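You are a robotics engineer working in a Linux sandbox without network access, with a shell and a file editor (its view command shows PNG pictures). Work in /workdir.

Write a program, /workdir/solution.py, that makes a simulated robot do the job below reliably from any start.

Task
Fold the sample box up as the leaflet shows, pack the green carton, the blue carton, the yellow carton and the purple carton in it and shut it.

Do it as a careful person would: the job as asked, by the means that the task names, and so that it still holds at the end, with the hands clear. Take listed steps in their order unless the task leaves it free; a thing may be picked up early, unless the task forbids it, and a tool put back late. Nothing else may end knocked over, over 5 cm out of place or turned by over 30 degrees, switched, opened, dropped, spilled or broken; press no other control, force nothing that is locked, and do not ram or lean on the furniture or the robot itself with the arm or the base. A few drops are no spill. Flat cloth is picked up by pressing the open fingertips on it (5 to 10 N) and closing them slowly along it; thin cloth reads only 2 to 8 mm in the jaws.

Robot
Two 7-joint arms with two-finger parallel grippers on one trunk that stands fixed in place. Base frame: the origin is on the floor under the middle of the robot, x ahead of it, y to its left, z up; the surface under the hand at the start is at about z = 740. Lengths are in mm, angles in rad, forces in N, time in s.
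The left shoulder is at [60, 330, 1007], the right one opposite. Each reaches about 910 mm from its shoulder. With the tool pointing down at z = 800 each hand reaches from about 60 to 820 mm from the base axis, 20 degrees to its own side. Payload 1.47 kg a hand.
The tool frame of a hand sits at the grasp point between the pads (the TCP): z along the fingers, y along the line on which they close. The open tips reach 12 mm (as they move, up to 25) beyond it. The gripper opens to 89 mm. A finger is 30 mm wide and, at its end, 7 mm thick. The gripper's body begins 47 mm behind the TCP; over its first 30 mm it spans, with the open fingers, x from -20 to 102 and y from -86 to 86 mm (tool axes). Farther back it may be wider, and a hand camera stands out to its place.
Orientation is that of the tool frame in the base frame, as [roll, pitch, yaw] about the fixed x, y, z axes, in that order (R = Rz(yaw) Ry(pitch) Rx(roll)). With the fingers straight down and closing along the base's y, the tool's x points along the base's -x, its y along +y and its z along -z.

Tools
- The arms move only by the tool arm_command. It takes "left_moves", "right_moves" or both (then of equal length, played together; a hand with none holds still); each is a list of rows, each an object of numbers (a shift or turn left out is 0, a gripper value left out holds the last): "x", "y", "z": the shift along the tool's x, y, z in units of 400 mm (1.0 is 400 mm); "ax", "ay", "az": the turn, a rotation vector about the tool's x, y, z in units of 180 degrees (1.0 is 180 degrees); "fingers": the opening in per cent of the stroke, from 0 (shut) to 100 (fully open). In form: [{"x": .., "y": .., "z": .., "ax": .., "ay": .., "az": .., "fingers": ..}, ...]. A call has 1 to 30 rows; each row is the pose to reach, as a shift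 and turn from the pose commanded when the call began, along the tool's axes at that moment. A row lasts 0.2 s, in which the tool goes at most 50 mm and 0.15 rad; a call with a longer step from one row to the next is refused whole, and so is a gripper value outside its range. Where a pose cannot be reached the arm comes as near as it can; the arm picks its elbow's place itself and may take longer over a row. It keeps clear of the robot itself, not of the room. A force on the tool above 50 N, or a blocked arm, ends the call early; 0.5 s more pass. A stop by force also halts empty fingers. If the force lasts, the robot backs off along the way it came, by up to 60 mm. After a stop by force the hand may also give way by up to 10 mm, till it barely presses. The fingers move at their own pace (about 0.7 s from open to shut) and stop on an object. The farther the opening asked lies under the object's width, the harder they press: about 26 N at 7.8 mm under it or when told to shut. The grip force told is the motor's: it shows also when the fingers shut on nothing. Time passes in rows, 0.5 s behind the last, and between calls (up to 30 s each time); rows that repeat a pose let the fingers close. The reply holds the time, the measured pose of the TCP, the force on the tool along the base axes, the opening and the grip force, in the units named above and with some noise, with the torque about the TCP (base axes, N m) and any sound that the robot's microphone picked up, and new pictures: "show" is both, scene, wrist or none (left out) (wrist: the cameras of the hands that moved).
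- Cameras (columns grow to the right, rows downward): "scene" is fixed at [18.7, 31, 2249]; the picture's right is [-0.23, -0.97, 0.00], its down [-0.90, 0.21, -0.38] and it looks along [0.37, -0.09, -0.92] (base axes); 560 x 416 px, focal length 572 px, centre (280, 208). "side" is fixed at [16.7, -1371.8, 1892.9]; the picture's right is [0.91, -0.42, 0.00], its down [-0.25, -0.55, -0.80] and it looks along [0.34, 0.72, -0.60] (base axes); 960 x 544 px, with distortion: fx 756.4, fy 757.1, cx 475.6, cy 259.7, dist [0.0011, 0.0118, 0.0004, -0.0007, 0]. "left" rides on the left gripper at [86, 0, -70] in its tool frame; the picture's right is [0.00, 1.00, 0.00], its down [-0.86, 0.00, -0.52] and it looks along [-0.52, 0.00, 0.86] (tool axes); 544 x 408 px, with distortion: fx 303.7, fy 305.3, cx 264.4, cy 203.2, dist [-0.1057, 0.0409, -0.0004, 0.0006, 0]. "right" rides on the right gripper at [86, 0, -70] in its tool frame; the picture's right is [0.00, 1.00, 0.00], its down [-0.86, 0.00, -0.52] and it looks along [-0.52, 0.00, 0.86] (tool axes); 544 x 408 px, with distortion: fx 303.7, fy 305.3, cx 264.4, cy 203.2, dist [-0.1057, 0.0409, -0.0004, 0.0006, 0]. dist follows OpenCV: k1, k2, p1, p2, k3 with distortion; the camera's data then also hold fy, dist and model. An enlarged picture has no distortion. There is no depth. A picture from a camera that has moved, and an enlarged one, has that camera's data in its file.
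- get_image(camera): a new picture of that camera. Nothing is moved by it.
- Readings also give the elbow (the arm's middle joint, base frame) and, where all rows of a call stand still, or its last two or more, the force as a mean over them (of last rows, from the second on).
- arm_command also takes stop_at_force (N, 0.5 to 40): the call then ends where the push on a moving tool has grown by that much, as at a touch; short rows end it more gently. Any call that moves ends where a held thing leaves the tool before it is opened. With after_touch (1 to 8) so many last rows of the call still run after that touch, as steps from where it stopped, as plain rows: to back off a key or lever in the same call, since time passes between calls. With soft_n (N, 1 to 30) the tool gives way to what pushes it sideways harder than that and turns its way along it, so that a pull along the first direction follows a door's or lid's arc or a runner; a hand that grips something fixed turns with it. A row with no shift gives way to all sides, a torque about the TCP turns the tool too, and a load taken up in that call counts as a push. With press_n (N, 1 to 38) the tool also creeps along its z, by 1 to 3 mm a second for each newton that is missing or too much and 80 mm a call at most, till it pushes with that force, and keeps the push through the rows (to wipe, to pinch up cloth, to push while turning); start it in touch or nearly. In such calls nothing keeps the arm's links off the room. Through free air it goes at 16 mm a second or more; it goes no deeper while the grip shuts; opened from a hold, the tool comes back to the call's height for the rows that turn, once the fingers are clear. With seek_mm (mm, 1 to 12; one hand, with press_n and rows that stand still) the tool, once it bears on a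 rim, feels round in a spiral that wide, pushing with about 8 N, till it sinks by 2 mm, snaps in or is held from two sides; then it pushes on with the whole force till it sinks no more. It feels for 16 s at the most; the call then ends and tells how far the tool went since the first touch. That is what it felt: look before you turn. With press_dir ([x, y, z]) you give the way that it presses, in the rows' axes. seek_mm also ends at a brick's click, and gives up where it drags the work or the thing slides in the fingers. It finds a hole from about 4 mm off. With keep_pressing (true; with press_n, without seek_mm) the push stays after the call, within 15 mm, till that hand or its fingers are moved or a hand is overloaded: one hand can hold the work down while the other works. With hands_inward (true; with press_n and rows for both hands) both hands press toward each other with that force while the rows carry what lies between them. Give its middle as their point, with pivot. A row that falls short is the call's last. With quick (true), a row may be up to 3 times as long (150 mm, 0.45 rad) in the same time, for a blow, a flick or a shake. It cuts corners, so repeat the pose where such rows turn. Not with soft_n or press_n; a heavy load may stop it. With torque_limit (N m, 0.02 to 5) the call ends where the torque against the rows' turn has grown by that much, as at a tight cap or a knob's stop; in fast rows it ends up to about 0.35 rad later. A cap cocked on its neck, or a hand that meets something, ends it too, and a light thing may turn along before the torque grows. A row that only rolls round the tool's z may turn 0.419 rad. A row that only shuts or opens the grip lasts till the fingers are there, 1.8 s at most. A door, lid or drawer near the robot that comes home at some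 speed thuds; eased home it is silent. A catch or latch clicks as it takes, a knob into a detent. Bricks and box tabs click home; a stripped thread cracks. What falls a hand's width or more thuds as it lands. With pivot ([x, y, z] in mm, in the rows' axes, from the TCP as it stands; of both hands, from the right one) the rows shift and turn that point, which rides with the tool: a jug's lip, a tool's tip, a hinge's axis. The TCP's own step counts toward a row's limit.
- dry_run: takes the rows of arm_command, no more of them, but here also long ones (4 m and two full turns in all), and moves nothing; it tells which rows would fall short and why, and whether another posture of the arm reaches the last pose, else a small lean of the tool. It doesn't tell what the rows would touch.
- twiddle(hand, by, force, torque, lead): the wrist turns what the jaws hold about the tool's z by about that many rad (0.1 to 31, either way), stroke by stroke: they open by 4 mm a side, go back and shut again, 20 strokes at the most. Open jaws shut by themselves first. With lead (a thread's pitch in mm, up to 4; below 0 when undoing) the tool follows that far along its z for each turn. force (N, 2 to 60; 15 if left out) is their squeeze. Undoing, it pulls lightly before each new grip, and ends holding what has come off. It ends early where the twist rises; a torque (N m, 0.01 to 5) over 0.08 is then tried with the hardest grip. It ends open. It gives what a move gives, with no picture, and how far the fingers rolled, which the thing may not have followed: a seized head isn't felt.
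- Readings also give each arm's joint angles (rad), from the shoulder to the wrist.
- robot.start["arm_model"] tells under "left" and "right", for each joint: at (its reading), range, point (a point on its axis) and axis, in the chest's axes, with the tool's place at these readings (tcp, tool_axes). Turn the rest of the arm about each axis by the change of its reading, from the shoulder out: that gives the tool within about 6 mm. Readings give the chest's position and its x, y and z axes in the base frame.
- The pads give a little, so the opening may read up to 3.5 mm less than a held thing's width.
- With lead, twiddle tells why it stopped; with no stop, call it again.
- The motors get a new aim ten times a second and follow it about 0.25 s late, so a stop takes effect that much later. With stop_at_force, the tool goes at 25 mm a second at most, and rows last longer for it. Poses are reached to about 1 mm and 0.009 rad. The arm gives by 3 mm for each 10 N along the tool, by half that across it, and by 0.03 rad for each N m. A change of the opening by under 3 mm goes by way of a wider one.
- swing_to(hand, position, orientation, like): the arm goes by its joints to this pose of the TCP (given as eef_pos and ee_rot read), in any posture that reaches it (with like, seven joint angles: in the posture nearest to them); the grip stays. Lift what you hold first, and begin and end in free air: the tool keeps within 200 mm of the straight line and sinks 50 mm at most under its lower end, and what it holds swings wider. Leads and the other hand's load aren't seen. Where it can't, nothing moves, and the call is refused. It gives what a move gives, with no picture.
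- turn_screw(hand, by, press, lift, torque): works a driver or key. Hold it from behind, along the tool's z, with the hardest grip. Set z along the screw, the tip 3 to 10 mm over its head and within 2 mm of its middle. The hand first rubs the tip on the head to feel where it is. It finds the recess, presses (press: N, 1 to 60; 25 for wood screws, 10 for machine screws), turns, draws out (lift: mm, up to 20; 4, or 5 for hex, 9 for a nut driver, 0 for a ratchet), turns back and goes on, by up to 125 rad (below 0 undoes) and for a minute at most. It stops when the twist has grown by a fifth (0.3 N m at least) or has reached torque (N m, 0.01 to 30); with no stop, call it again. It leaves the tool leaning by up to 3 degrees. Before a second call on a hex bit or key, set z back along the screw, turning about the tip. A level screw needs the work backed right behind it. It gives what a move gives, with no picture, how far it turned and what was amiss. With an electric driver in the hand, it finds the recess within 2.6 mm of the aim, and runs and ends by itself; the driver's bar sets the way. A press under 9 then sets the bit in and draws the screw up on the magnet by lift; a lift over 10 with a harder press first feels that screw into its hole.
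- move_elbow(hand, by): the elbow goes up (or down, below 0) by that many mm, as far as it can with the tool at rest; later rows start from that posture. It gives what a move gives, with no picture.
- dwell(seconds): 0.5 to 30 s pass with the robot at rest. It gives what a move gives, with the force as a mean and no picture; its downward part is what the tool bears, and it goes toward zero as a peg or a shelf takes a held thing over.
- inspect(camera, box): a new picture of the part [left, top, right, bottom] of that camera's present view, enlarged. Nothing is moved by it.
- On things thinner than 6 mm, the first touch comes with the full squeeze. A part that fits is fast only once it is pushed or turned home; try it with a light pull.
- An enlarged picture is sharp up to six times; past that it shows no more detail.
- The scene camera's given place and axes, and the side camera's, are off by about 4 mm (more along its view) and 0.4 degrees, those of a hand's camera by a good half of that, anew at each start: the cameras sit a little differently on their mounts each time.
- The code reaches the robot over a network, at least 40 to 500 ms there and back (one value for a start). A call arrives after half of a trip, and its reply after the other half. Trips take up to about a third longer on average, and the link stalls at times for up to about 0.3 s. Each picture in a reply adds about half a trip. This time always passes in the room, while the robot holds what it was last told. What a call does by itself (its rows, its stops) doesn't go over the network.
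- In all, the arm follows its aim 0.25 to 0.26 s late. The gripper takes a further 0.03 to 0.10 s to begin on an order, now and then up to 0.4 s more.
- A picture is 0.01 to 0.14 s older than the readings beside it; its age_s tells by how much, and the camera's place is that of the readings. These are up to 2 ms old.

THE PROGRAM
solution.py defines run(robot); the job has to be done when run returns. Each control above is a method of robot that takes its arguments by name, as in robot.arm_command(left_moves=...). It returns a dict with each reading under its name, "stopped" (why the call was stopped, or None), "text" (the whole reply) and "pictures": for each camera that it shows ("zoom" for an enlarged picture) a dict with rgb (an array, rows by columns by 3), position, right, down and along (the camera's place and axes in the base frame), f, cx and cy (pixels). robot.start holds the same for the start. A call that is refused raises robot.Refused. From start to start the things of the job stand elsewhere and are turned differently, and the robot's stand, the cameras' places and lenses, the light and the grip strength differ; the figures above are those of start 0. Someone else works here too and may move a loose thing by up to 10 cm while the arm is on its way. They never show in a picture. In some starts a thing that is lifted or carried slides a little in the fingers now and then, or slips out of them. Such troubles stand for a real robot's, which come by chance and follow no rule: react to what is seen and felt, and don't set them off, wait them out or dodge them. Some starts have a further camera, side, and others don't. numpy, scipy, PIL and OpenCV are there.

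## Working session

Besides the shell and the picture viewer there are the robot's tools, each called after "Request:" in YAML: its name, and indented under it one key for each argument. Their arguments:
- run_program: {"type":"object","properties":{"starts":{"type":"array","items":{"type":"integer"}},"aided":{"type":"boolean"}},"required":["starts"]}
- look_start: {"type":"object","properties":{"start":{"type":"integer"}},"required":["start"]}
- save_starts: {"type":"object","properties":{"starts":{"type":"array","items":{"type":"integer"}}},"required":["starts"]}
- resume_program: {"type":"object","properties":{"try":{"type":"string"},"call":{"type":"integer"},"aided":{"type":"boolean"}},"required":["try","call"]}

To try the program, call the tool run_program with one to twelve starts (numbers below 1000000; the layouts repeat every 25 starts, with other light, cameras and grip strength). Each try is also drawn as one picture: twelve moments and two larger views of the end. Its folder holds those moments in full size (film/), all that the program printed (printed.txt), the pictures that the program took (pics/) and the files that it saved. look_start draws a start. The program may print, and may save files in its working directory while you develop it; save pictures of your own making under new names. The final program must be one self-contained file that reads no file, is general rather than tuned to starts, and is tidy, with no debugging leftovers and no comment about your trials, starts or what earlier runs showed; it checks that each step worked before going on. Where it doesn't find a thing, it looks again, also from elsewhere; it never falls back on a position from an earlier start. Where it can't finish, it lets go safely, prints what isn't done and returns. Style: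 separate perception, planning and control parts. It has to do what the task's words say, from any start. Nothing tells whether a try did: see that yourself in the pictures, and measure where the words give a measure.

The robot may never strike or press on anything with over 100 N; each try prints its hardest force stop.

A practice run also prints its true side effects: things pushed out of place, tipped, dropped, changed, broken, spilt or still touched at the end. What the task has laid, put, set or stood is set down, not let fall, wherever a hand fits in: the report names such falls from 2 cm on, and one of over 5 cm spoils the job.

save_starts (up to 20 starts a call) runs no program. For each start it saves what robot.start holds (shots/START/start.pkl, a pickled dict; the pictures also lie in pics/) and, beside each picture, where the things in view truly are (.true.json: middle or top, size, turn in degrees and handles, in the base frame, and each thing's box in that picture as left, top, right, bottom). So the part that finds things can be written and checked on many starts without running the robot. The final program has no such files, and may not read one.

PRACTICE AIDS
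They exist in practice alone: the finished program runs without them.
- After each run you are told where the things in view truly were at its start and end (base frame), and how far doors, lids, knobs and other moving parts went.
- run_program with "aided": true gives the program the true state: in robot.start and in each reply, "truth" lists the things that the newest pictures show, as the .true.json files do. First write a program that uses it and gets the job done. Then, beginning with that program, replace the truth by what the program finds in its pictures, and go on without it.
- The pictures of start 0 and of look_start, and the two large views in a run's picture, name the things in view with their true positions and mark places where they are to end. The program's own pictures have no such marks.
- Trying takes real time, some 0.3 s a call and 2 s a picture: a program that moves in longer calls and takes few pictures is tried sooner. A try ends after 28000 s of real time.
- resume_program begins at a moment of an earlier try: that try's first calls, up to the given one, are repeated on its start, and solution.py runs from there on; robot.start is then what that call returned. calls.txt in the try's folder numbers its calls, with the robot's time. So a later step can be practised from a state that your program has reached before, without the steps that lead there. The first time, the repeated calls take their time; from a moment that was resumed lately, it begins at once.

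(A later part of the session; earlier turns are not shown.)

```bash
cd /workdir; cat dev/p3_see.py
```

```text
# =============================================================================
# Perception
# =============================================================================
# Colours are log(R/G) and log(B/G), taken against the bench mat in the same picture.

CARD_TINT = vec(0.19, -0.32)
CARTON_TINTS = {"green": vec(-0.25, -0.6), "blue": vec(-0.31, 0.29),
                "yellow": vec(0.13, -0.65), "purple": vec(0.33, 0.4)}


def ramp(values, low, high):
    return np.clip((values - low) / (high - low), 0, 1).astype(np.float32)


def grid(xs, ys, z=TABLE_Z):
    x, y = np.meshgrid(xs, ys, indexing="ij")
    return np.stack([x, y, np.full(x.shape, z)], -1)


def sample(image, uv):
    uv = uv.astype(np.float32)
    return cv2.remap(image, uv[..., 0], uv[..., 1], cv2.INTER_LINEAR)


class View:
    """One undistorted picture, the place of its camera, and what its pixels look like.
    The solids in hidden are parts of the robot; what they cover is left out."""

    MARGIN = 24

    def __init__(self, camera, picture, mount, hidden):
        self.camera, self.mount = camera, mount
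        self.position = vec(picture["position"])
        self.axes = np.column_stack([picture[k] for k in ("right", "down", "along")])
        self.focal = vec(picture["f"], picture.get("fy", picture["f"]))
        self.centre = vec(picture["cx"], picture["cy"]) + self.MARGIN
        self.shape = tuple(n + 2 * self.MARGIN for n in picture["rgb"].shape[:2])
        logs = np.log(self._undistorted(picture) + 12)
        colour = np.dstack([logs[..., 0] - logs[..., 1], logs[..., 2] - logs[..., 1], logs.max(2)])
        colour -= self._mat_colour(colour)
        self.tint, self.light = colour[..., :2], colour[..., 2]
        ahead = [s for s in hidden if ((s - self.position) @ self.axes[:, 2]).min() > 10]
        free = 1 - cv2.dilate(self.silhouette(ahead), np.ones((11, 11), np.uint8))
        self.clear = ramp(self.light, -1.3, -1.0) * free
        self.warmth = (self.tint @ CARD_TINT / (CARD_TINT @ CARD_TINT)).astype(np.float32) * self.clear
        aside = self.tint @ unit((CARD_TINT[1], -CARD_TINT[0]))
        plain = ramp(np.abs(aside), 0.2, 0.12) * self.clear
        self.card = ramp(self.warmth, 0.45, 0.7) * plain
        self.mat = ramp(np.abs(self.warmth), 0.32, 0.2) * plain * ramp(self.light, 0.35, 0.25)
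        unlike = np.maximum(np.linalg.norm(self.tint, axis=2) - 0.06, self.light - 0.1)
        self.thing = 4 * ramp(unlike, 0, 1) * ramp(self.light, -2.0, -1.6) * free

    def _undistorted(self, picture):
        lenses = [np.array([[self.focal[0], 0, c[0]], [0, self.focal[1], c[1]], [0, 0, 1]])
                  for c in (self.centre - self.MARGIN, self.centre)]
        maps = cv2.initUndistortRectifyMap(lenses[0], vec(picture.get("dist", np.zeros(5))), None, lenses[1],
                                           self.shape[::-1], cv2.CV_32FC1)
        return cv2.remap(picture["rgb"].astype(np.float32), *maps, cv2.INTER_LINEAR)

    def _mat_colour(self, colour):
        """The commonest cool colour on the bench in front of the robot."""
        seen = sample(colour, self.pixels(grid(np.arange(400, 700, 6), np.arange(-360, 340, 6)))).reshape(-1, 3)
        for pixels in (seen, colour[::4, ::4].reshape(-1, 3)):
            cool = pixels[(pixels[:, 2] > 4.3) & (pixels[:, 1] - pixels[:, 0] > -0.05)]
            if len(cool) > 100:
                return np.median(cool, axis=0)
        return np.zeros(3, np.float32)

    def coloured(self, name):
        """How much each pixel looks like the print on this carton."""
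        tint = CARTON_TINTS[name]
        along, aside = (self.tint @ v / (tint @ tint) for v in (tint, vec(tint[1], -tint[0])))
        slack = 0.16 if name == "yellow" else 0.35
        return ramp(along, 0.55, 0.75) * ramp(np.abs(aside) / np.maximum(along, 0.1), slack + 0.1, slack) * self.clear

    def like_carton(self, name):
        """How much each pixel speaks for this carton, print or label, and not for something else."""
        own, others = self.coloured(name), sum(self.coloured(other) for other in CARTON_TINTS if other != name)
        label = np.minimum(self.thing, 1) * (1 - self.card)
        return np.maximum(own, label) - self.mat - 0.5 * self.card * (1 - own) - 2 * others

    def pixels(self, points, mount=None):
        """Where points of the base frame show. A mount is the camera's error: a shift and a turn."""
        mount = self.mount if mount is None else mount
        local = ((points - self.position) @ self.axes - mount[:3]) @ Rotation.from_rotvec(mount[3:]).as_matrix()
        return self.centre + self.focal * local[..., :2] / np.maximum(local[..., 2:], 1.0)

    def silhouette(self, solids):
        mask = np.zeros(self.shape, np.uint8)
        for solid in solids:
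            hull = cv2.convexHull(np.clip(self.pixels(solid), -2000, 2000).astype(np.float32))
            cv2.fillConvexPoly(mask, np.round(hull * 16).astype(np.int32), 1, shift=4)
        return mask


class Contour:
    """Points on the silhouette of some solids, each matched to an edge against the mat."""

    def __init__(self, view, solids, shown, inside, reach):
        self.view, mask, first, found = view, view.silhouette(solids), 0, []
        for solid, used in zip(solids, shown):
            uv = view.pixels(solid)
            hull = cv2.convexHull(uv.astype(np.float32), returnPoints=False).ravel() if used else []
            for i, j in zip(hull, np.roll(hull, -1)):
                way = uv[j] - uv[i]
                count = min(int(np.linalg.norm(way) / 4), 150)
                for t in (np.arange(count) + 0.5) / count if count else ():
                    found.append((first + i, first + j, t, *unit((way[1], -way[0]))))
            first += len(solid)
        found = np.array(found + [(0, 0, 0, 0, 0)])
        self.ends, self.share, self.normal = found[:, :2].astype(int), found[:, 2:3], found[:, 3:]
        self.edge = view.pixels(self.points(np.vstack(solids)))
        outside = self.edge[:, None] + self.normal[:, None] * vec(2.5, 5)[:, None]
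        self._keep(~sample(mask, outside).any(1) & (sample(view.clear, outside) > 0.5).all(1))
        self.expected = len(self.edge)
        if self.expected:
            self._match(inside, reach)

    def _keep(self, kept):
        self.ends, self.share, self.normal, self.edge = (a[kept] for a in
                                                         (self.ends, self.share, self.normal, self.edge))

    def _match(self, inside, reach):
        offsets = np.arange(-reach - 4, reach + 4.1, 0.5)
        line = self.edge[:, None] + self.normal[:, None] * offsets[:, None]
        profile, mat = sample(inside, line), sample(self.view.mat, line)
        level, mat = cv2.blur(profile, (3, 1)), cv2.blur(mat, (3, 1))
        steps = (np.minimum(level[:, :-12], 1) - level[:, 12:]) * (mat[:, 12:] > 0.6)
        sharpness = profile[:, 4:-8] - profile[:, 8:-4]
        best = np.argmax((steps > 0.55) * (sharpness + 1 - np.abs(offsets[6:-6]) / (2 * reach + 8)), axis=1)
        rows = np.arange(len(best))
        high, low = level[rows, best], level[rows, best + 12]
        window = profile[rows[:, None], best[:, None] + np.arange(2, 11)]
        filled = np.clip((window - low[:, None]) / np.maximum(high - low, 0.1)[:, None], -0.1, 1.1)
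        self.edge = self.edge + self.normal * (offsets[best + 2] - 0.25 + 0.5 * filled.sum(1))[:, None]
        self._keep(steps[rows, best] > 0.55)

    def points(self, corners):
        return corners[self.ends[:, 0]] * (1 - self.share) + corners[self.ends[:, 1]] * self.share

    def misses(self, corners, mount=None):
        """How far, in pixels, each point lies outside its edge."""
        return ((self.view.pixels(self.points(corners), mount) - self.edge) * self.normal).sum(1)


class OutlineFit:
    """Fits shape(values), a list of solids, to the pictures; spreads say how far from 0 each value
    is likely to be. mounts(values, view) may also vary the cameras. support counts the contour
    points that agree in the end, share is their part of all that should show."""

    def __init__(self, views, insides, shape, spreads, shown=None, reaches=(14, 6, 3), mounts=None):
        self.shape, self.spreads, self.mounts = shape, spreads, mounts
        self.values = np.zeros(len(spreads))
        for reach in reaches:
            solids = shape(self.values)
            for view in views if mounts else ():
                view.mount = mounts(self.values, view)
            self.contours = [Contour(view, solids, shown or [True] * len(solids), inside, reach)
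                             for view, inside in zip(views, insides)]
            result = least_squares(self._cost, self.values, x_scale=spreads, max_nfev=12,
                                   args=(max(0.6, reach / 4),))
            self.values = result.x
        self.doubt = np.sqrt(np.diag(np.linalg.inv(result.jac.T @ result.jac)))
        self.support = int((np.abs(self._misses(self.values)) < 1.5).sum())
        self.share = self.support / max(1, sum(c.expected for c in self.contours))

    def _misses(self, values):
        corners = np.vstack(self.shape(values))
        return np.concatenate([c.misses(corners, self.mounts and self.mounts(values, c.view))
                               for c in self.contours])

    def _cost(self, values, scale):
        m = self._misses(values)
        return np.r_[np.sign(m) * scale * np.sqrt(np.log1p((m / scale) ** 2)), values / self.spreads]


class Plan:
    """A map of a part of the bench, seen from above."""

    def __init__(self, low, high, cell, z=TABLE_Z):
        self.xs, self.ys = (np.arange(a, b, cell) for a, b in zip(low, high))
        self.cell, self.points = cell, grid(self.xs, self.ys, z)

    def gather(self, views, images):
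        """What the images show at each cell, as a mean over the views that see it."""
        places = [view.pixels(self.points) for view in views]
        clear = np.array([sample(view.clear, uv) for view, uv in zip(views, places)]) > 0.9
        total = (np.array([sample(image, uv) for image, uv in zip(images, places)]) * clear).sum(0)
        return (total / np.maximum(clear.sum(0), 1)).astype(np.float32)

    def cells(self, points):
        """Column and row of the cell under each point."""
        return (np.asarray(points)[..., 1::-1] - (self.ys[0], self.xs[0])) / self.cell

    def footprint(self, solids):
        mask = np.zeros(self.points.shape[:2], np.uint8)
        for solid in solids:
            cv2.fillConvexPoly(mask, cv2.convexHull(np.round(16 * self.cells(solid)).astype(np.int32)), 1, shift=4)
        return mask

    def grown(self, mask, margin):
        size = 2 * round(margin / self.cell) + 1
        return cv2.dilate(mask, cv2.getStructuringElement(cv2.MORPH_ELLIPSE, (size, size)))

    def search(self, evidence, solids_at, yaws):
        """The frame at which the footprint of solids_at(frame) covers most evidence, and its mean."""
        half = math.ceil(np.linalg.norm(np.vstack(solids_at(Frame(0, 0, 0)))[:, :2], axis=1).max() / self.cell)
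        around = Plan([-half * self.cell] * 2, [(half + 0.5) * self.cell] * 2, self.cell)
        padded = cv2.copyMakeBorder(evidence, half, half, half, half, cv2.BORDER_CONSTANT)
        best = (-np.inf, None)
        for yaw in yaws:
            stamp = around.footprint(solids_at(Frame(0, 0, yaw))).astype(np.float32)
            _, score, _, (j, i) = cv2.minMaxLoc(cv2.matchTemplate(padded, stamp / stamp.sum(), cv2.TM_CCORR))
            if score > best[0]:
                best = score, Frame(self.xs[i], self.ys[j], yaw)
        return best[::-1]


class Bench:
    """The mat, bounded by its light border; where it is bare, and where the leaflet stands."""

    def __init__(self, views):
        self.plan = plan = Plan((160, -700), (1000, 700), 2.0)
        looks = np.dstack([plan.gather(views, [getattr(view, k) for view in views]) for k in ("light", "warmth")])
        self.front = self._front_edge(plan.xs, *np.median(looks[:, np.abs(plan.ys) < 320], axis=1).T)
        across = np.median(looks[(plan.xs > self.front + 30) & (plan.xs < self.front + 380)], axis=0)
        self.left, self.right = (s * self._side_edge(s * plan.ys[::s], *across[::s].T) for s in (1, -1))
        self.mat = cv2.blur(plan.gather(views, [view.mat for view in views]), (3, 3)) > 0.4
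        self.account_for([])

    def account_for(self, solids):
        """What isn't mat or one of these loose things is taken to stand there for good."""
        x, y = self.plan.points[..., 0], self.plan.points[..., 1]
        inset = np.minimum.reduce([x - self.front, y - self.right, self.left - y])
        taken = (inset > 16) & ~self.mat & (self.plan.grown(self.plan.footprint(solids), 14) == 0)
        taken = cv2.morphologyEx(taken.astype(np.uint8), cv2.MORPH_CLOSE, np.ones((3, 3), np.uint8))
        self.bare = (inset > 6) & (cv2.morphologyEx(taken, cv2.MORPH_OPEN, np.ones((4, 4), np.uint8)) == 0)
        self.tall = cv2.morphologyEx(taken, cv2.MORPH_OPEN, np.ones((25, 55), np.uint8))
        self.back = x[(self.tall > 0) & (np.abs(y) < 200) & (x > self.front + 250)].min(initial=x.max())

    @staticmethod
    def _front_edge(xs, light, warmth):
        """The near side of the light line that has the mat behind it."""
        ridge = np.convolve(light, np.ones(3) / 3, "same") - np.maximum(np.roll(light, 6), np.roll(light, -6))
        ridge[(xs > 520) | (np.abs(np.roll(warmth, -7)) > 0.13) | (light == 0)] = 0
        if ridge.max() < 0.04:
            raise Setback("the front edge of the bench was not found")
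        near = (np.abs(xs - xs[ridge.argmax()]) < 7) * np.maximum(ridge, 0)
        return float(xs @ near / near.sum()) - 6

    @staticmethod
    def _side_edge(ys, light, warmth):
        """The outermost step from the mat to slightly warmer ground; ys grow outward."""
        warmth = np.convolve(warmth, np.ones(5) / 5, "same")
        inside, outside = np.abs(np.roll(warmth, 6)), np.roll(warmth, -6)
        step = np.minimum(outside - inside, 0.25)
        step[(ys < 250) | (ys > 620) | (inside > 0.13) | (outside > 0.55) | (np.roll(light, 8) == 0)] = 0
        if step.max() < 0.08:
            raise Setback("a side of the bench was not found")
        found = ys[step > 0.6 * step.max()]
        return float(found[found > found[-1] - 30].mean()) + 2

    def is_tall(self, points):
        return bool(sample(self.tall, self.plan.cells(points)[None]).any())


class BoxSighting:
    """The box's frame and folds as fitted to some pictures. loose gives the folds that may differ,
    and by about how much; parts names the panels to go by."""

    def __init__(self, views, frame, folds, loose, parts=PANELS):
        def state(v):
            return frame.moved(*v[:3]), {**folds, **{n: folds.get(n, 0) + d for n, d in zip(loose, v[3:])}}

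        self.fit = OutlineFit(views, [view.warmth for view in views], lambda v: list(box_solids(*state(v)).values()),
                              vec(15, 15, 5, *loose.values()), [n in parts for n in PANELS])
        self.frame, self.folds = state(self.fit.values)
        solids = [s for n, s in box_solids(self.frame, self.folds).items() if n in parts]
        masks = [view.silhouette(solids) > 0 for view in views]
        card, mat = (sum(getattr(view, k)[mask].sum() for view, mask in zip(views, masks)) for k in ("card", "mat"))
        self.stray = mat / (card + mat + 1)
        self.sure = self.fit.support > 30 and self.fit.share > 0.45 and self.fit.doubt[:2].max() < 1.5


def box_shows(view, frame, folds, cartons):
    """Whether card, and next to no mat, shows where the box should be. A rough test that works close up."""
    mask = view.silhouette(box_solids(frame, folds).values()) > view.silhouette(cartons)
    return view.mat[mask].sum() < 0.12 * view.card[mask].sum()


def search_box(views, folds, yaws):
    plan = Plan((200, -520), (880, 520), 4.0)
    evidence = plan.gather(views, [view.card - view.mat for view in views])
    frame, score = plan.search(evidence, lambda f: list(box_solids(f, folds).values()), yaws)
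    return frame if score > 0.4 else None


def likeliest_folds(views, frame, options):
    """Of several states of the box, the one whose silhouette covers most card and least mat.
    Of states that the pictures can't tell apart, the earliest is taken."""
    solids = [box_solids(frame, folds).values() for folds in options]
    scores = np.array([sum((view.card - view.mat)[view.silhouette(s) > 0].sum() for view in views) for s in solids])
    return options[int(np.argmax(scores > scores.max() - 25))]


def calibrate_cameras(views, frame):
    """Each hand camera's mounting error, from pictures of the flat blank taken from several sides."""
    fit = OutlineFit(views, [view.warmth for view in views], lambda v: list(box_solids(frame.moved(*v[:3]), {}).values()),
                     vec(10, 10, 3, *[2, 2, 3, 0.005, 0.005, 0.005] * 2), reaches=(10, 4, 3),
                     mounts=lambda v, view: v[3:9] if view.camera == "left" else v[9:])
    return {"left": fit.values[3:9], "right": fit.values[9:]} if fit.share > 0.6 else None


def fit_carton(views, frame):
    """The frame of a carton that lies near this one, or None if its outline isn't there."""
    fit = OutlineFit(views, [view.thing for view in views], lambda v: [carton_solid(frame.moved(*v))],
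                     vec(5, 5, 8), reaches=(10, 4, 2))
    return frame.moved(*fit.values) if fit.share > 0.5 and fit.doubt[:2].max() < 1.5 else None


def spot_carton(views, name, bench):
    """About where a carton's print shows on the bench, or None."""
    plan = Plan((bench.front - 20, bench.right - 70), (bench.front + 540, bench.left + 20), 3.0, TABLE_Z + 14)
    colour = plan.gather(views, [view.coloured(name) for view in views])
    _, amount, _, (j, i) = cv2.minMaxLoc(cv2.GaussianBlur(colour, (0, 0), 7))
    return plan.points[i, j] if amount > 0.04 else None


def find_carton(views, name, bench):
    """The frame of a carton that lies flat, its Y along the long side, or None."""
    near = spot_carton(views, name, bench)
    if near is None:
        return None
    plan = Plan(near[:2] - 75, near[:2] + 75, 1.5, TABLE_Z + 12)
    frame, score = plan.search(plan.gather(views, [view.like_carton(name) for view in views]),
                               lambda f: [carton_solid(f)], range(0, 180, 4))
    return (score > 0.1 and fit_carton(views, frame)) or (frame if score > 0.4 else None)


def find_tipped_carton(views, name, bench, box):
    """Points all through a carton that leans on a side wall or stands on end by it, in the box frame; or None."""
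    def covered(body):
        return sum(e[view.silhouette([box.to_base(body)]) > 0].sum() for view, e in zip(views, evidence))

    near = spot_carton(views, name, bench)
    if near is None or (np.abs(box.from_base(near))[:2] > (210, 80)).any():
        return None
    lattice = np.array(list(itertools.product(*(np.linspace(-0.5, 0.5, n) for n in (4, 7, 3))))) * CARTON
    places = grid(*(np.arange(c - 52, c + 53, 4) for c in box.from_base(near)[:2]), 1.5).reshape(-1, 1, 3)
    evidence, options = [view.like_carton(name) for view in views], []
    for tilt, turn in [(0, a) for a in range(0, 180, 15)] + [(a, 90) for a in (-55, -42, 42, 55, 90)]:
        body = lattice @ (rot(Y, tilt) @ rot_z(turn)).T
        bodies = places + body - Z * body[:, 2].min()
        points = box.to_base(bodies)
        scores = np.mean([sample(e, view.pixels(points)).mean(1) for view, e in zip(views, evidence)], axis=0)
        options += [(covered(bodies[i]), tilt, bodies[i]) for i in np.argsort(scores)[-8:] if scores[i] > 0.25]
    _, tilt, body = max(options, key=lambda option: option[0], default=(0, 0, None))
    return body if tilt else None


def carton_shows(view, name, frame):
    """Whether little card, mat or other print shows where this carton's top should be."""
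    mask = view.silhouette([carton_solid(frame)[4:]]) > 0
    foreign = view.card * (1 - view.coloured(name)) + view.mat \
        + 2 * sum(view.coloured(other) for other in CARTON_TINTS if other != name)
    return foreign[mask].sum() < 0.55 * view.clear[mask].sum()
```

```bash
cd /workdir; cat dev/p4_plan.py
```

```text
# =============================================================================
# Planning
# =============================================================================

SHOULDERS = {hand: vec(60, -330 * s, 1007) for hand, s in SIGN.items()}
CAMERA = vec(86, 0, -70)
WRIST = 247.0
ROBOT_PLATE_X = 165.0
BLANK_RADIUS = 222.0
CARRY_HEIGHT = 45.0
SLOTS = {"green": (-47, 27), "blue": (-47, -19), "yellow": (47, 27), "purple": (47, -19)}
FLAT_EDGES = [((-141.6, 30), (141.6, 30)), ((0, -133.7), (0, 229.2)), ((-141.6, -35), (141.6, -35)),
              ((-129, 158), (129, 158)), ((-59, -136.7), (-59, 229.2)), ((59, -136.7), (59, 229.2))]
WALL_EDGES = [((-108, 10), (108, 10))]


def wrist_offset(hand, pose):
    return pose.p - WRIST * pose.R[:, 2] - SHOULDERS[hand]


def heading(hand, pose):
    """How far the camera is turned from pointing away from the shoulder; the wrist ends near 175."""
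    return wrap(azimuth(pose.R[:, 0]) - azimuth(wrist_offset(hand, pose)))


def reaches(hand, pose):
    return np.linalg.norm(wrist_offset(hand, pose)) < 703 and abs(heading(hand, pose)) < 150


def gaze(target, distance, tilt, roll=0.0, turn=0.0, width=STROKE):
    """A pose that looks at a point, the fingers tilted forward, rolled to the left and turned."""
    axes = rot_z(turn) @ rot(X, roll) @ leaning(-X, tilt, X)
    return Pose(vec(target) - axes @ (distance * vec(-sind(22), 0, cosd(22)) + CAMERA), axes, width)


def rest_pose(hand):
    return Pose((490, -330 * SIGN[hand], TABLE_Z + 200), leaning(X, 20, X), STROKE)


def work_frame(bench):
    """Where the box is folded: lid away from the robot, the front edge just over the bench's."""
    return Frame(bench.front + np.interp(bench.front, (250, 400), (121, 85)), -20, -90)


def centred(middle, yaw):
    return Frame(*(middle[:2] - (rot_z(yaw) @ MIDDLE)[:2]), yaw)


def frames_between(stops):
    frames = [stops[0]]
    for a, b in zip(stops, stops[1:]):
        start, end, turn = a.to_base(MIDDLE), b.to_base(MIDDLE), wrap(b.yaw - a.yaw)
        count = math.ceil(max(np.linalg.norm(end - start) / 20, abs(turn) / 5, 1))
        frames += [centred(start + (end - start) * k / count, a.yaw + turn * k / count) for k in range(1, count + 1)]
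    return frames


class Drag:
    """One slide of the box, squeezed between a pad of each hand at two opposite edges."""

    SLANT = 55

    def __init__(self, frame, goal, pivot, edges):
        ends = sorted((vec(*end, 0) for end in edges), key=lambda end: frame.to_base(end)[1])
        way = unit(ends[1] - ends[0])
        self.grips = {"right": (ends[0], -way), "left": (ends[1], way)}
        self.camera = np.cross(way, Z)
        self.slant = wrap(azimuth(frame.R @ way) - 90)
        turn = wrap(goal.yaw - frame.yaw)
        part = np.clip(turn, min(0, -self.SLANT - self.slant), max(0, self.SLANT - self.slant))
        self.left_to_turn = abs(turn - part)
        stops = [centred(pivot, frame.yaw), centred(pivot, frame.yaw + part)] if abs(turn) > 12 else []
        self.frames = frames_between([frame, *stops] + [goal] * (not self.left_to_turn))

    def pose(self, hand, frame, gap, height):
        end, out = self.grips[hand]
        return frame.tip(end + out * gap + Z * height, leaning(out, 6, self.camera), 40, out)

    def feasible(self):
        return abs(self.slant) < self.SLANT + 5 and all(
            reaches(hand, self.pose(hand, frame, 12, 0)) for hand in HANDS for frame in self.frames)

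    def swept(self, folds):
        solids = [solid for frame in self.frames for solid in box_solids(frame, folds).values()]
        for frame, gap in [(frame, 0) for frame in self.frames] + [(self.frames[0], 12), (self.frames[-1], 12)]:
            solids += [frame.to_base(end + out * (gap + 6) + cuboid((-16, -16, 0), (16, 16, 0)))
                       for end, out in self.grips.values()]
        return solids


class Tow:
    """The slide of the box to the goal once its front wall is locked: one hand pinches that wall's top."""

    def __init__(self, frame, goal):
        self.frames = frames_between([frame, goal])
        self.hand = "left" if wrap(frame.yaw - goal.yaw) > 0 else "right"

    def pose(self, frame, width, height=0):
        return frame.tip((0, -55.5, 26.5 + height), leaning(X, 0, -SIGN[self.hand] * X), width)

    def swept(self, folds):
        return [solid for frame in self.frames for solid in box_solids(frame, folds).values()]


def plan_drags(frame, goal, bench, edges):
    """The slides that bring the box to the goal; it is turned where it clears plate and leaflet."""
    pivot = vec(min(max(bench.front + 150, ROBOT_PLATE_X + BLANK_RADIUS), bench.back - BLANK_RADIUS), goal.y)
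    drags = []
    while not drags or drags[-1].left_to_turn:
        options = [drag for drag in (Drag(frame, goal, pivot, e) for e in edges) if drag.feasible()]
        if not options or len(drags) > 4:
            raise Trouble("the box lies where the hands can't slide it")
        drags.append(min(options, key=lambda drag: round(drag.left_to_turn, 3)))
        frame = drags[-1].frames[-1]
    return drags


def working_zone(bench, goal, swept):
    """The part of the bench that the box and the fingers pass over."""
    room = [goal.to_base(cuboid((-203, -115, 0), (203, 115, 0))), goal.to_base(cuboid((-165, -160, 0), (165, 250, 0)))]
    return bench.plan.grown(bench.plan.footprint(swept + room), 8)


class Grip:
    """A way to hold a carton from above: by its ends or its sides, the wrist leaning to gain reach.
    The fingers come down open by gap more than the carton needs."""

    def __init__(self, hand, turn, lean=0, gap=18):
        camera = rot_z(turn) @ X
        self.hand, self.axes, self.gap = hand, leaning(camera, lean, camera), gap
        self.span = CARTON[1] if turn % 180 == 0 else CARTON[0]

    def pose(self, carton, height, gap):
        return carton.tip((0, 0, 7 + height), self.axes, self.span).opened(self.span + gap)

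    def fits(self, carton, obstacles, bench):
        pose, half = self.pose(carton, 0, 0), (self.span + self.gap) / 2
        tips = [pose.p + pose.R @ (x, s * y, 12) for x in (-15, 0, 15) for y in np.linspace(self.span / 2 + 4, half + 11, 4)
                for s in (-1, 1)]
        hulls = [cv2.convexHull(solid[:, :2].astype(np.float32)) for solid in obstacles]
        body = [pose.p + pose.R @ (x, y, 0) for x, y in ((55, -20), (55, 20), (-15, -50), (-15, 50), (20, -50), (20, 50))]
        return (reaches(self.hand, self.pose(carton, 60, 0)) and not bench.is_tall(body + tips)
                and all(cv2.pointPolygonTest(hull, (p[0], p[1]), True) < -3 for hull in hulls for p in tips))


def carton_grips(carton, obstacles, bench, turns=(0, 180, 90, 270)):
    """The grips that fit a carton as it lies, best first."""
    hands = HANDS if carton.y > -20 else HANDS[::-1]
    grips = [Grip(hand, turn, lean, gap) for gap in (18, 8) for hand in hands for lean in (0, -6, 6, -12, 12)
             for turn in turns]
    return [grip for grip in grips if grip.fits(carton, obstacles, bench)]


def slot_frame(box, name, grip=None):
    """Where a carton goes in the box, turned so that the hand's camera faces the lid."""
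    frame = Frame(*box.to_base((*SLOTS[name], 0))[:2], box.yaw + 90)
    return frame.moved(0, 0, 180) if grip and grip.axes[0, 0] < 0 else frame


def plan_parking(carton, others, obstacles, bench, zone):
    """A grip and the nearest free place outside the zone from which the carton can be packed."""
    plan = bench.plan
    free = (bench.bare & (zone == 0) & (plan.grown(plan.footprint(others), 32) == 0)).astype(np.uint8)
    places = []
    for yaw, room in ((0, (56, 86)), (90, (86, 56))):
        fitting = cv2.erode(free, np.ones([int(n / plan.cell) for n in room], np.uint8), borderValue=0)
        places += [Frame(x, y, yaw) for x, y, _ in plan.points[::5, ::5][fitting[::5, ::5] > 0]]
    places.sort(key=lambda place: math.hypot(place.x - carton.x, place.y - carton.y))
    grips = carton_grips(carton, others + obstacles, bench)
    for place in places if grips else ():
        for grip, frame in itertools.product(grips, (place, place.moved(0, 0, 180))):
            if grip.fits(frame, others + obstacles, bench) and any(
                    Grip(hand, turn).fits(place, others, bench) for hand in HANDS for turn in (0, 180)):
                return grip, frame
    raise Trouble("there is no way to put a carton aside")


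def way_round(box, grip, start, goal):
    """The frames by which a carton gets from start to goal without meeting the raised lid."""
    def cost(way):
        total = 0
        for a, b in zip([start, *way], way):
            x, y, _ = box.from_base(np.linspace(a.origin, b.origin, 40)).T
            total += 1 + np.linalg.norm(b.origin - a.origin) * (1 + 50 * np.mean((np.abs(x) < 185) & (y > 70) & (y < 262)))
        return total

    corners = []
    for place in itertools.product((-200, 200), (30, 275), (0,)):
        frames = [Frame(*box.to_base(place)[:2], yaw) for yaw in (start.yaw, goal.yaw)]
        corners += [frame for frame in frames if reaches(grip.hand, grip.pose(frame, CARRY_HEIGHT, 0))][:1]
    return min(([*via, goal] for n in range(4) for via in itertools.permutations(corners, n)), key=cost)


def lid_point(along, under, opening):
    """Y and Z of a point that far from the lid's hinge and under it, the lid open by that angle."""
    return vec(59 - along * cosd(opening) - under * sind(opening), 36.6 + along * sind(opening) - under * cosd(opening))


def lid_edge(folds):
    """Y and Z of the lid's free edge."""
    return Frame(0, 0, 0).from_base(box_solids(Frame(0, 0, 0), folds)["lid"][1])[1:]
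```

```bash
cd /workdir; sed -n 1,330p dev/p5_control.py
```

```text
# =============================================================================
# Control
# =============================================================================

class Kinematics:
    """Joint angles of one arm for a pose, with the elbow kept up."""

    def __init__(self, model, chest, chest_axes):
        self.at, self.range = vec(*model["at"]), np.array(model["range"])
        self.points = np.array(model["point"]) @ chest_axes + chest
        self.axes = np.array(model["axis"]) @ chest_axes
        self.tcp = np.array(model["tcp"]) @ chest_axes + chest
        self.tool = (np.array(model["tool_axes"]) @ chest_axes).T

    def forward(self, q):
        p, R = self.tcp, self.tool
        for i in range(6, -1, -1):
            turn = Rotation.from_rotvec(unit(self.axes[i]) * (q[i] - self.at[i])).as_matrix()
            p, R = self.points[i] + turn @ (p - self.points[i]), turn @ R
        return p, R

    def inverse(self, pose):
        def error(q):
            p, R = self.forward(q)
            return np.r_[p - pose.p, 200 * Rotation.from_matrix(R @ pose.R.T).as_rotvec(), 5 * q[2]]

        return least_squares(error, vec(0, 0, 0, 1.8, 0, 1.2, 0), bounds=self.range.T).x


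class Arms:
    """Moves the hands through absolute poses and keeps the latest readings."""

    def __init__(self, robot):
        start = robot.start
        self.robot, self.reading, self.clicks = robot, dict(start), 0
        self.kinematics = {h: Kinematics(start["arm_model"][h], vec(*start["chest position"]),
                                         np.array(start["chest axes"])) for h in HANDS}
        self.aim = {h: self.pose(h) for h in HANDS}

    def pose(self, hand):
        R = Rotation.from_euler("xyz", self.reading[hand + "_ee_rot"]).as_matrix()
        return Pose(self.reading[hand + "_eef_pos"], R)

    def force(self, hand):
        return vec(*self.reading[hand + "_force"])

    def width(self, hand):
        return self.reading[hand + "_width"]

    def fingertip(self, hand, pad=None):
        pose, width = self.pose(hand), self.width(hand)
        p = pose.p + pose.R[:, 2] * tip_reach(width)
        if pad is not None:
            p += pose.R[:, 1] * np.sign(pose.R[:, 1] @ vec(pad)) * width / 2
        return p

    def solids(self, looking):
        """Rough shapes of what may hide the bench from a hand's camera."""
        solids = []
        for hand in HANDS:
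            pose, gap, tip = self.pose(hand), self.width(hand) / 2, tip_reach(self.width(hand))
            shapes = [np.vstack([cuboid((-15, gap, tip), (15, gap + 7, tip)),
                                 cuboid((-17, gap, tip - 45), (17, gap + 22, tip - 45))]),
                      np.vstack([cuboid((-19, gap, tip - 35), (19, gap + 24, tip - 35)),
                                 cuboid((-20, 12, -47), (20, gap / 2 + 55, -47))])]
            shapes += [shape * (1, -1, 1) for shape in shapes]
            if hand != looking:
                shapes += [cuboid((-45, -55, -z - 50), (45, 55, -z)) for z in range(47, 250, 50)]
                shapes += [cuboid((0, -22, -115), (108, 22, -50)), cuboid((-55, -18, -118), (0, 18, -72))]
                forearm = np.linspace(pose.p - WRIST * pose.R[:, 2], self.reading[hand + "_elbow"], 6)
                solids += [cuboid(p - 55, p + 55) for p in forearm]
            solids += [pose.p + shape @ pose.R.T for shape in shapes]
        return solids

    def take(self, reply):
        self.reading.update(reply)
        self.clicks += sum(line.count("click") for line in re.findall(r"heard.*", reply["text"]))
        return reply

    def wait(self, seconds):
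        self.take(self.robot.dwell(seconds=seconds))

    def swing(self, hand, pose):
        """Go by the joints, into the elbow-up posture. Returns whether the robot agreed."""
        try:
            self.take(self.robot.swing_to(hand=hand, position=pose.p.tolist(),
                                          orientation=Rotation.from_matrix(pose.R).as_euler("xyz").tolist(),
                                          like=self.kinematics[hand].inverse(pose).tolist()))
        except self.robot.Refused:
            return False
        self.aim[hand] = pose.opened(None)
        self.trim(hand)
        return True

    def move(self, paths, step=48.0, rest=0, carrying=False, **options):
        """Play {hand: pose or list of poses} together, at most step mm a row, and rest for some rows.
        Card that springs out from between the fingers ends a call and resets both aims; unless
        something is being carried, the move then goes on. Returns whether a wanted touch ended it."""
        rows = self._rows(paths, step, rest)
        while any(rows.values()):
            part = {h: r[:30] for h, r in rows.items()}
            moves = {h + "_moves": [self._row(self.aim[h], pose) for pose in r] for h, r in part.items()}
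            reply = self.take(self.robot.arm_command(**moves, **options))
            if reply["stopped"]:
                if "as much as was asked" in reply["stopped"]:
                    self.trim(*rows)
                    return True
                meant = dict(self.aim)
                self.settle(*HANDS)
                if carrying or "left the tool" not in reply["stopped"]:
                    raise Setback(reply["stopped"])
                done = int(re.search(r"row (\d+)", reply["text"]).group(1))
                left = {h: r[min(done, len(r) - 1):] for h, r in rows.items()}
                for hand in set(HANDS) - set(rows):
                    self.move({hand: meant[hand]}, step=8)
            elif "out of reach" in reply["text"]:
                self.settle(*rows)
                raise Setback("a hand could not reach its place")
            else:
                self.aim.update({h: r[-1] for h, r in part.items()})
                left = {h: r[30:] for h, r in rows.items()}
            rows = self._rows(left, step + 0.01, 0)
        return False

    def settle(self, *hands):
        """Take the measured pose as the commanded one."""
        self.aim.update({h: self.pose(h) for h in hands})

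    def trim(self, *hands):
        """Correct the aim of a hand at rest by its readings; a turn within the arm's accuracy is ignored."""
        for hand in hands:
            pose, aim = self.pose(hand), self.aim[hand]
            astray = Rotation.from_matrix(pose.R @ aim.R.T).magnitude() > 0.011
            self.aim[hand] = Pose(pose.p, pose.R if astray else aim.R)

    def _rows(self, paths, step, rest):
        paths = {h: p if isinstance(p, list) else [p] for h, p in paths.items()}
        last = {h: self.aim[h] for h in paths}
        rows = {h: [] for h in paths}
        for i in range(max(map(len, paths.values()), default=0)):
            goal = {h: p[min(i, len(p) - 1)] for h, p in paths.items()}
            turns = {h: Rotation.from_matrix(last[h].R.T @ goal[h].R).as_rotvec() for h in paths}
            count = max(1, *(math.ceil(max(np.linalg.norm(goal[h].p - last[h].p) / step,
                                           np.linalg.norm(turns[h]) / 0.145) - 1e-6) for h in paths))
            for h in paths:
                for k in np.arange(1, count + 1) / count:
                    rows[h].append(Pose(last[h].p + k * (goal[h].p - last[h].p),
                                        last[h].R @ Rotation.from_rotvec(k * turns[h]).as_matrix(), goal[h].width))
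            last = goal
        return {h: r + r[-1:] * rest for h, r in rows.items()}

    @staticmethod
    def _row(origin, pose):
        shift = origin.R.T @ (pose.p - origin.p) / 400
        turn = Rotation.from_matrix(origin.R.T @ pose.R).as_rotvec() / math.pi
        row = dict(zip(("x", "y", "z", "ax", "ay", "az"), np.r_[shift, turn].tolist()))
        if pose.width is not None:
            row["fingers"] = float(np.clip(100 * pose.width / STROKE, 0, 100))
        return row


class Hold:
    """Shut fingers that press a panel on the bench. The aim lies deeper by what the arm gives."""

    def __init__(self, box, at, axes):
        self.box, self.at, self.axes, self.load = box, at, axes, 0.0

    def pose(self, load, height=0.0):
        give = vec(0, -0.17, -0.58) - 0.27 * self.axes[:, 2] * (1, 1, 0)
        return self.box.tip(vec(*self.at, CARD + 9 * abs(self.axes[2, 0]) + height) + load * give, self.axes, 0)


class Hands(Arms):
    """Going about over the bench, holding the box down, sliding it, and carrying cartons."""

    def __init__(self, robot):
        super().__init__(robot)
        self.holds, self.load = {}, None

    def route(self, hand, goal, clearance):
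        """Up, across with the fingertips this high, and down; the wrist turns the way it can."""
        up, over = self.aim[hand].opened(None).at_least(clearance), goal.at_least(clearance)
        turn = wrap(azimuth(wrist_offset(hand, over)) - azimuth(wrist_offset(hand, up))) \
            + heading(hand, over) - heading(hand, up)
        half = rot_z(turn / 2) @ up.R
        tilt = Rotation.from_matrix(rot_z(-turn / 2) @ over.R @ half.T).as_rotvec()
        middle = Pose((up.p + over.p) / 2, Rotation.from_rotvec(tilt / 2).as_matrix() @ half, goal.width)
        return [up, middle, over, goal]

    def travel(self, goals, clearance=110, carrying=False, felt=40):
        """Go to these poses; below a certain height, the way down is felt for."""
        above = {h: goal.at_least(felt) for h, goal in goals.items()}
        self.move({h: self.route(h, goal, clearance) for h, goal in above.items()}, rest=1, carrying=carrying)
        if any(np.linalg.norm(self.pose(h).p - goal.p) > 12 for h, goal in above.items()):
            raise Setback("a hand did not get where it was sent")
        self.trim(*goals)
        if any(above[h].p[2] > goal.p[2] for h, goal in goals.items()):
            if self.move(goals, step=5, stop_at_force=7):
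                raise Setback("the fingers came down on something")
            self.trim(*goals)

    def resting(self, hand):
        return np.linalg.norm(self.aim[hand].p - rest_pose(hand).p) < 20

    def retire(self, *hands):
        """Let go and wait aside. An arm that is twisted, or can't get there straight, goes by its joints."""
        for hand in hands:
            self.release(hand)
        with contextlib.suppress(Setback):
            self.move({h: self.route(h, rest_pose(h), 175) for h in hands if not self.resting(h)})
        for hand in hands:
            twisted = abs(self.reading[hand + "_joint angles"][2]) > 0.9 and not self.holds and not self.load
            if twisted or not self.resting(hand):
                with contextlib.suppress(Setback):
                    self.move({hand: self.aim[hand].at_least(175)})
                self.swing(hand, rest_pose(hand))
        if not all(map(self.resting, hands)):
            raise Setback("a hand can't get out of the way")

    def back_off(self):
        """After a setback: put a carton back, ease off the box, open the hands a little and lift them."""
        with contextlib.suppress(Setback):
            if self.load and self._has(self.load[0]):
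                grip, floor, trail = self.load
                self.move({grip.hand: self.aim[grip.hand].at_least(CARRY_HEIGHT)}, step=20)
                self.carry(grip, trail[::-1])
                self.put(grip, trail[0], floor, grip.gap)
        self.load = None
        for hand in HANDS:
            with contextlib.suppress(Setback):
                self.release(hand)
                self.move({hand: self.aim[hand].opened(self.width(hand) + 12)})
                self.move({hand: self.aim[hand].at_least(90)}, step=12)
        with contextlib.suppress(Setback):
            self.retire(*HANDS)

    def hold(self, hand, hold, force, clearance):
        self.release(hand)
        self.travel({hand: hold.pose(0, 11)}, clearance)
        self.holds[hand], hold.load = hold, 0.7 * force
        self.move({hand: [hold.pose(0), hold.pose(hold.load)]}, step=5, rest=2)
        self.bear(hand, force)

    def bear(self, hand, force):
        hold = self.holds[hand]
        hold.load = min(hold.load + force - self.force(hand)[2], force + 12)
        self.move({hand: hold.pose(hold.load)}, step=4, rest=2)

    def holds_at(self, hand, at):
        return hand in self.holds and self.holds[hand].at == at

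    def release(self, hand):
        if hand in self.holds:
            hold = self.holds.pop(hand)
            self.move({hand: [hold.pose(0), hold.pose(0, 12)]}, step=6)

    def slide(self, drag, clearance):
        first, last = drag.frames[0], drag.frames[-1]
        self.travel({h: drag.pose(h, first, 12, 8) for h in HANDS}, clearance)
        self.move({h: [drag.pose(h, first, gap, -0.7) for gap in (12, -7)] for h in HANDS}, step=4, rest=2)
        pushes = [self.force(h) @ first.R @ out for h, (_, out) in drag.grips.items()]
        if min(pushes) < 4:
            raise Setback("the box is not between the hands")
        self.move({h: [drag.pose(h, frame, -7, 0.5) for frame in drag.frames] for h in HANDS}, step=25)
        self.move({h: [drag.pose(h, last, 1, 0.5), drag.pose(h, last, 10, 1)] for h in HANDS}, step=25)

    def tow(self, tow, clearance):
        hand, first, last = tow.hand, tow.frames[0], tow.frames[-1]
        self.travel({hand: tow.pose(first, 30)}, clearance)
        self.move({hand: tow.pose(first, 5)}, rest=1)
        if self.width(hand) < 6.5:
            raise Setback("the front wall is not between the fingers")
        self.move({hand: [tow.pose(frame, 5) for frame in tow.frames]}, step=20, rest=1, carrying=True)
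        self.move({hand: tow.pose(last, 24)})
        self.move({hand: tow.pose(last, 24, 25)}, step=15)

    def pick(self, grip, carton, floor):
        hand = grip.hand
        self.travel({hand: grip.pose(carton, floor, grip.gap)}, 60)
        self.move({hand: grip.pose(carton, floor, -8)}, rest=1)
        self._check_held(grip)
        self.load = grip, floor, [carton]
        self.move({hand: grip.pose(carton, CARRY_HEIGHT, -8)}, step=20, carrying=True)
        self._check_held(grip)

    def _has(self, grip):
        return -4.5 < self.width(grip.hand) - grip.span < 2.2

    def _check_held(self, grip):
        if not self._has(grip):
            raise Setback("the carton is not in the fingers")

    def carry(self, grip, frames):
        for frame in frames:
            self.travel({grip.hand: grip.pose(frame, CARRY_HEIGHT, -8)}, 0, carrying=True)
            self._check_held(grip)
            self.load[2].append(frame)

    def lay_flat(self, box, body):
        """Take a tipped carton by the sides of its upper part, and lay it down beside the box."""
        x, y, _ = body[body[:, 2] > 44].mean(0)
        hand, span = "left" if x < 0 else "right", CARTON[0]
        foot = SIGN[hand] * np.sign(abs(body[:, 0].mean()) - 106.5) * X
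        take = box.tip((x, y, 41), leaning(X, 0, foot), span)
        down = box.tip((170 * SIGN[hand], 40, 5), leaning(-Y, 35, Y), span).opened(span - 8)
        self.travel({hand: take.opened(span + 34)}, felt=75)
        self.move({hand: take.opened(span - 8)}, rest=1)
        self._check_held(Grip(hand, 90))
        self.travel({hand: down.shifted(0, 0, 70)}, 86, carrying=True)
        self.move({hand: down}, step=4, carrying=True, stop_at_force=4)
        self.move({hand: self.aim[hand].opened(span + 34)})
        self.move({hand: self.aim[hand].at_least(110)}, step=20)

    def put(self, grip, frame, floor, gap):
        """Set the carton down and let go. If it meets something on the way, lift it and return False."""
        hand, down = grip.hand, grip.pose(frame, floor - 0.5, -8)
        self.move({hand: down}, step=4, carrying=True, stop_at_force=5)
        if self.pose(hand).p[2] > down.p[2] + 11:
            self.move({hand: grip.pose(frame, CARRY_HEIGHT, -8)}, step=20, carrying=True)
            return False
        self.load = None
        self.move({hand: self.aim[hand].opened(grip.span + gap)})
        self.move({hand: self.aim[hand].at_least(50)}, step=20)
        return True


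class Folder(Hands):
    """The strokes that fold the box, in its frame. A crease keeps about half of the angle that it
    is bent to, so panels are folded well past where they are to stay."""
```

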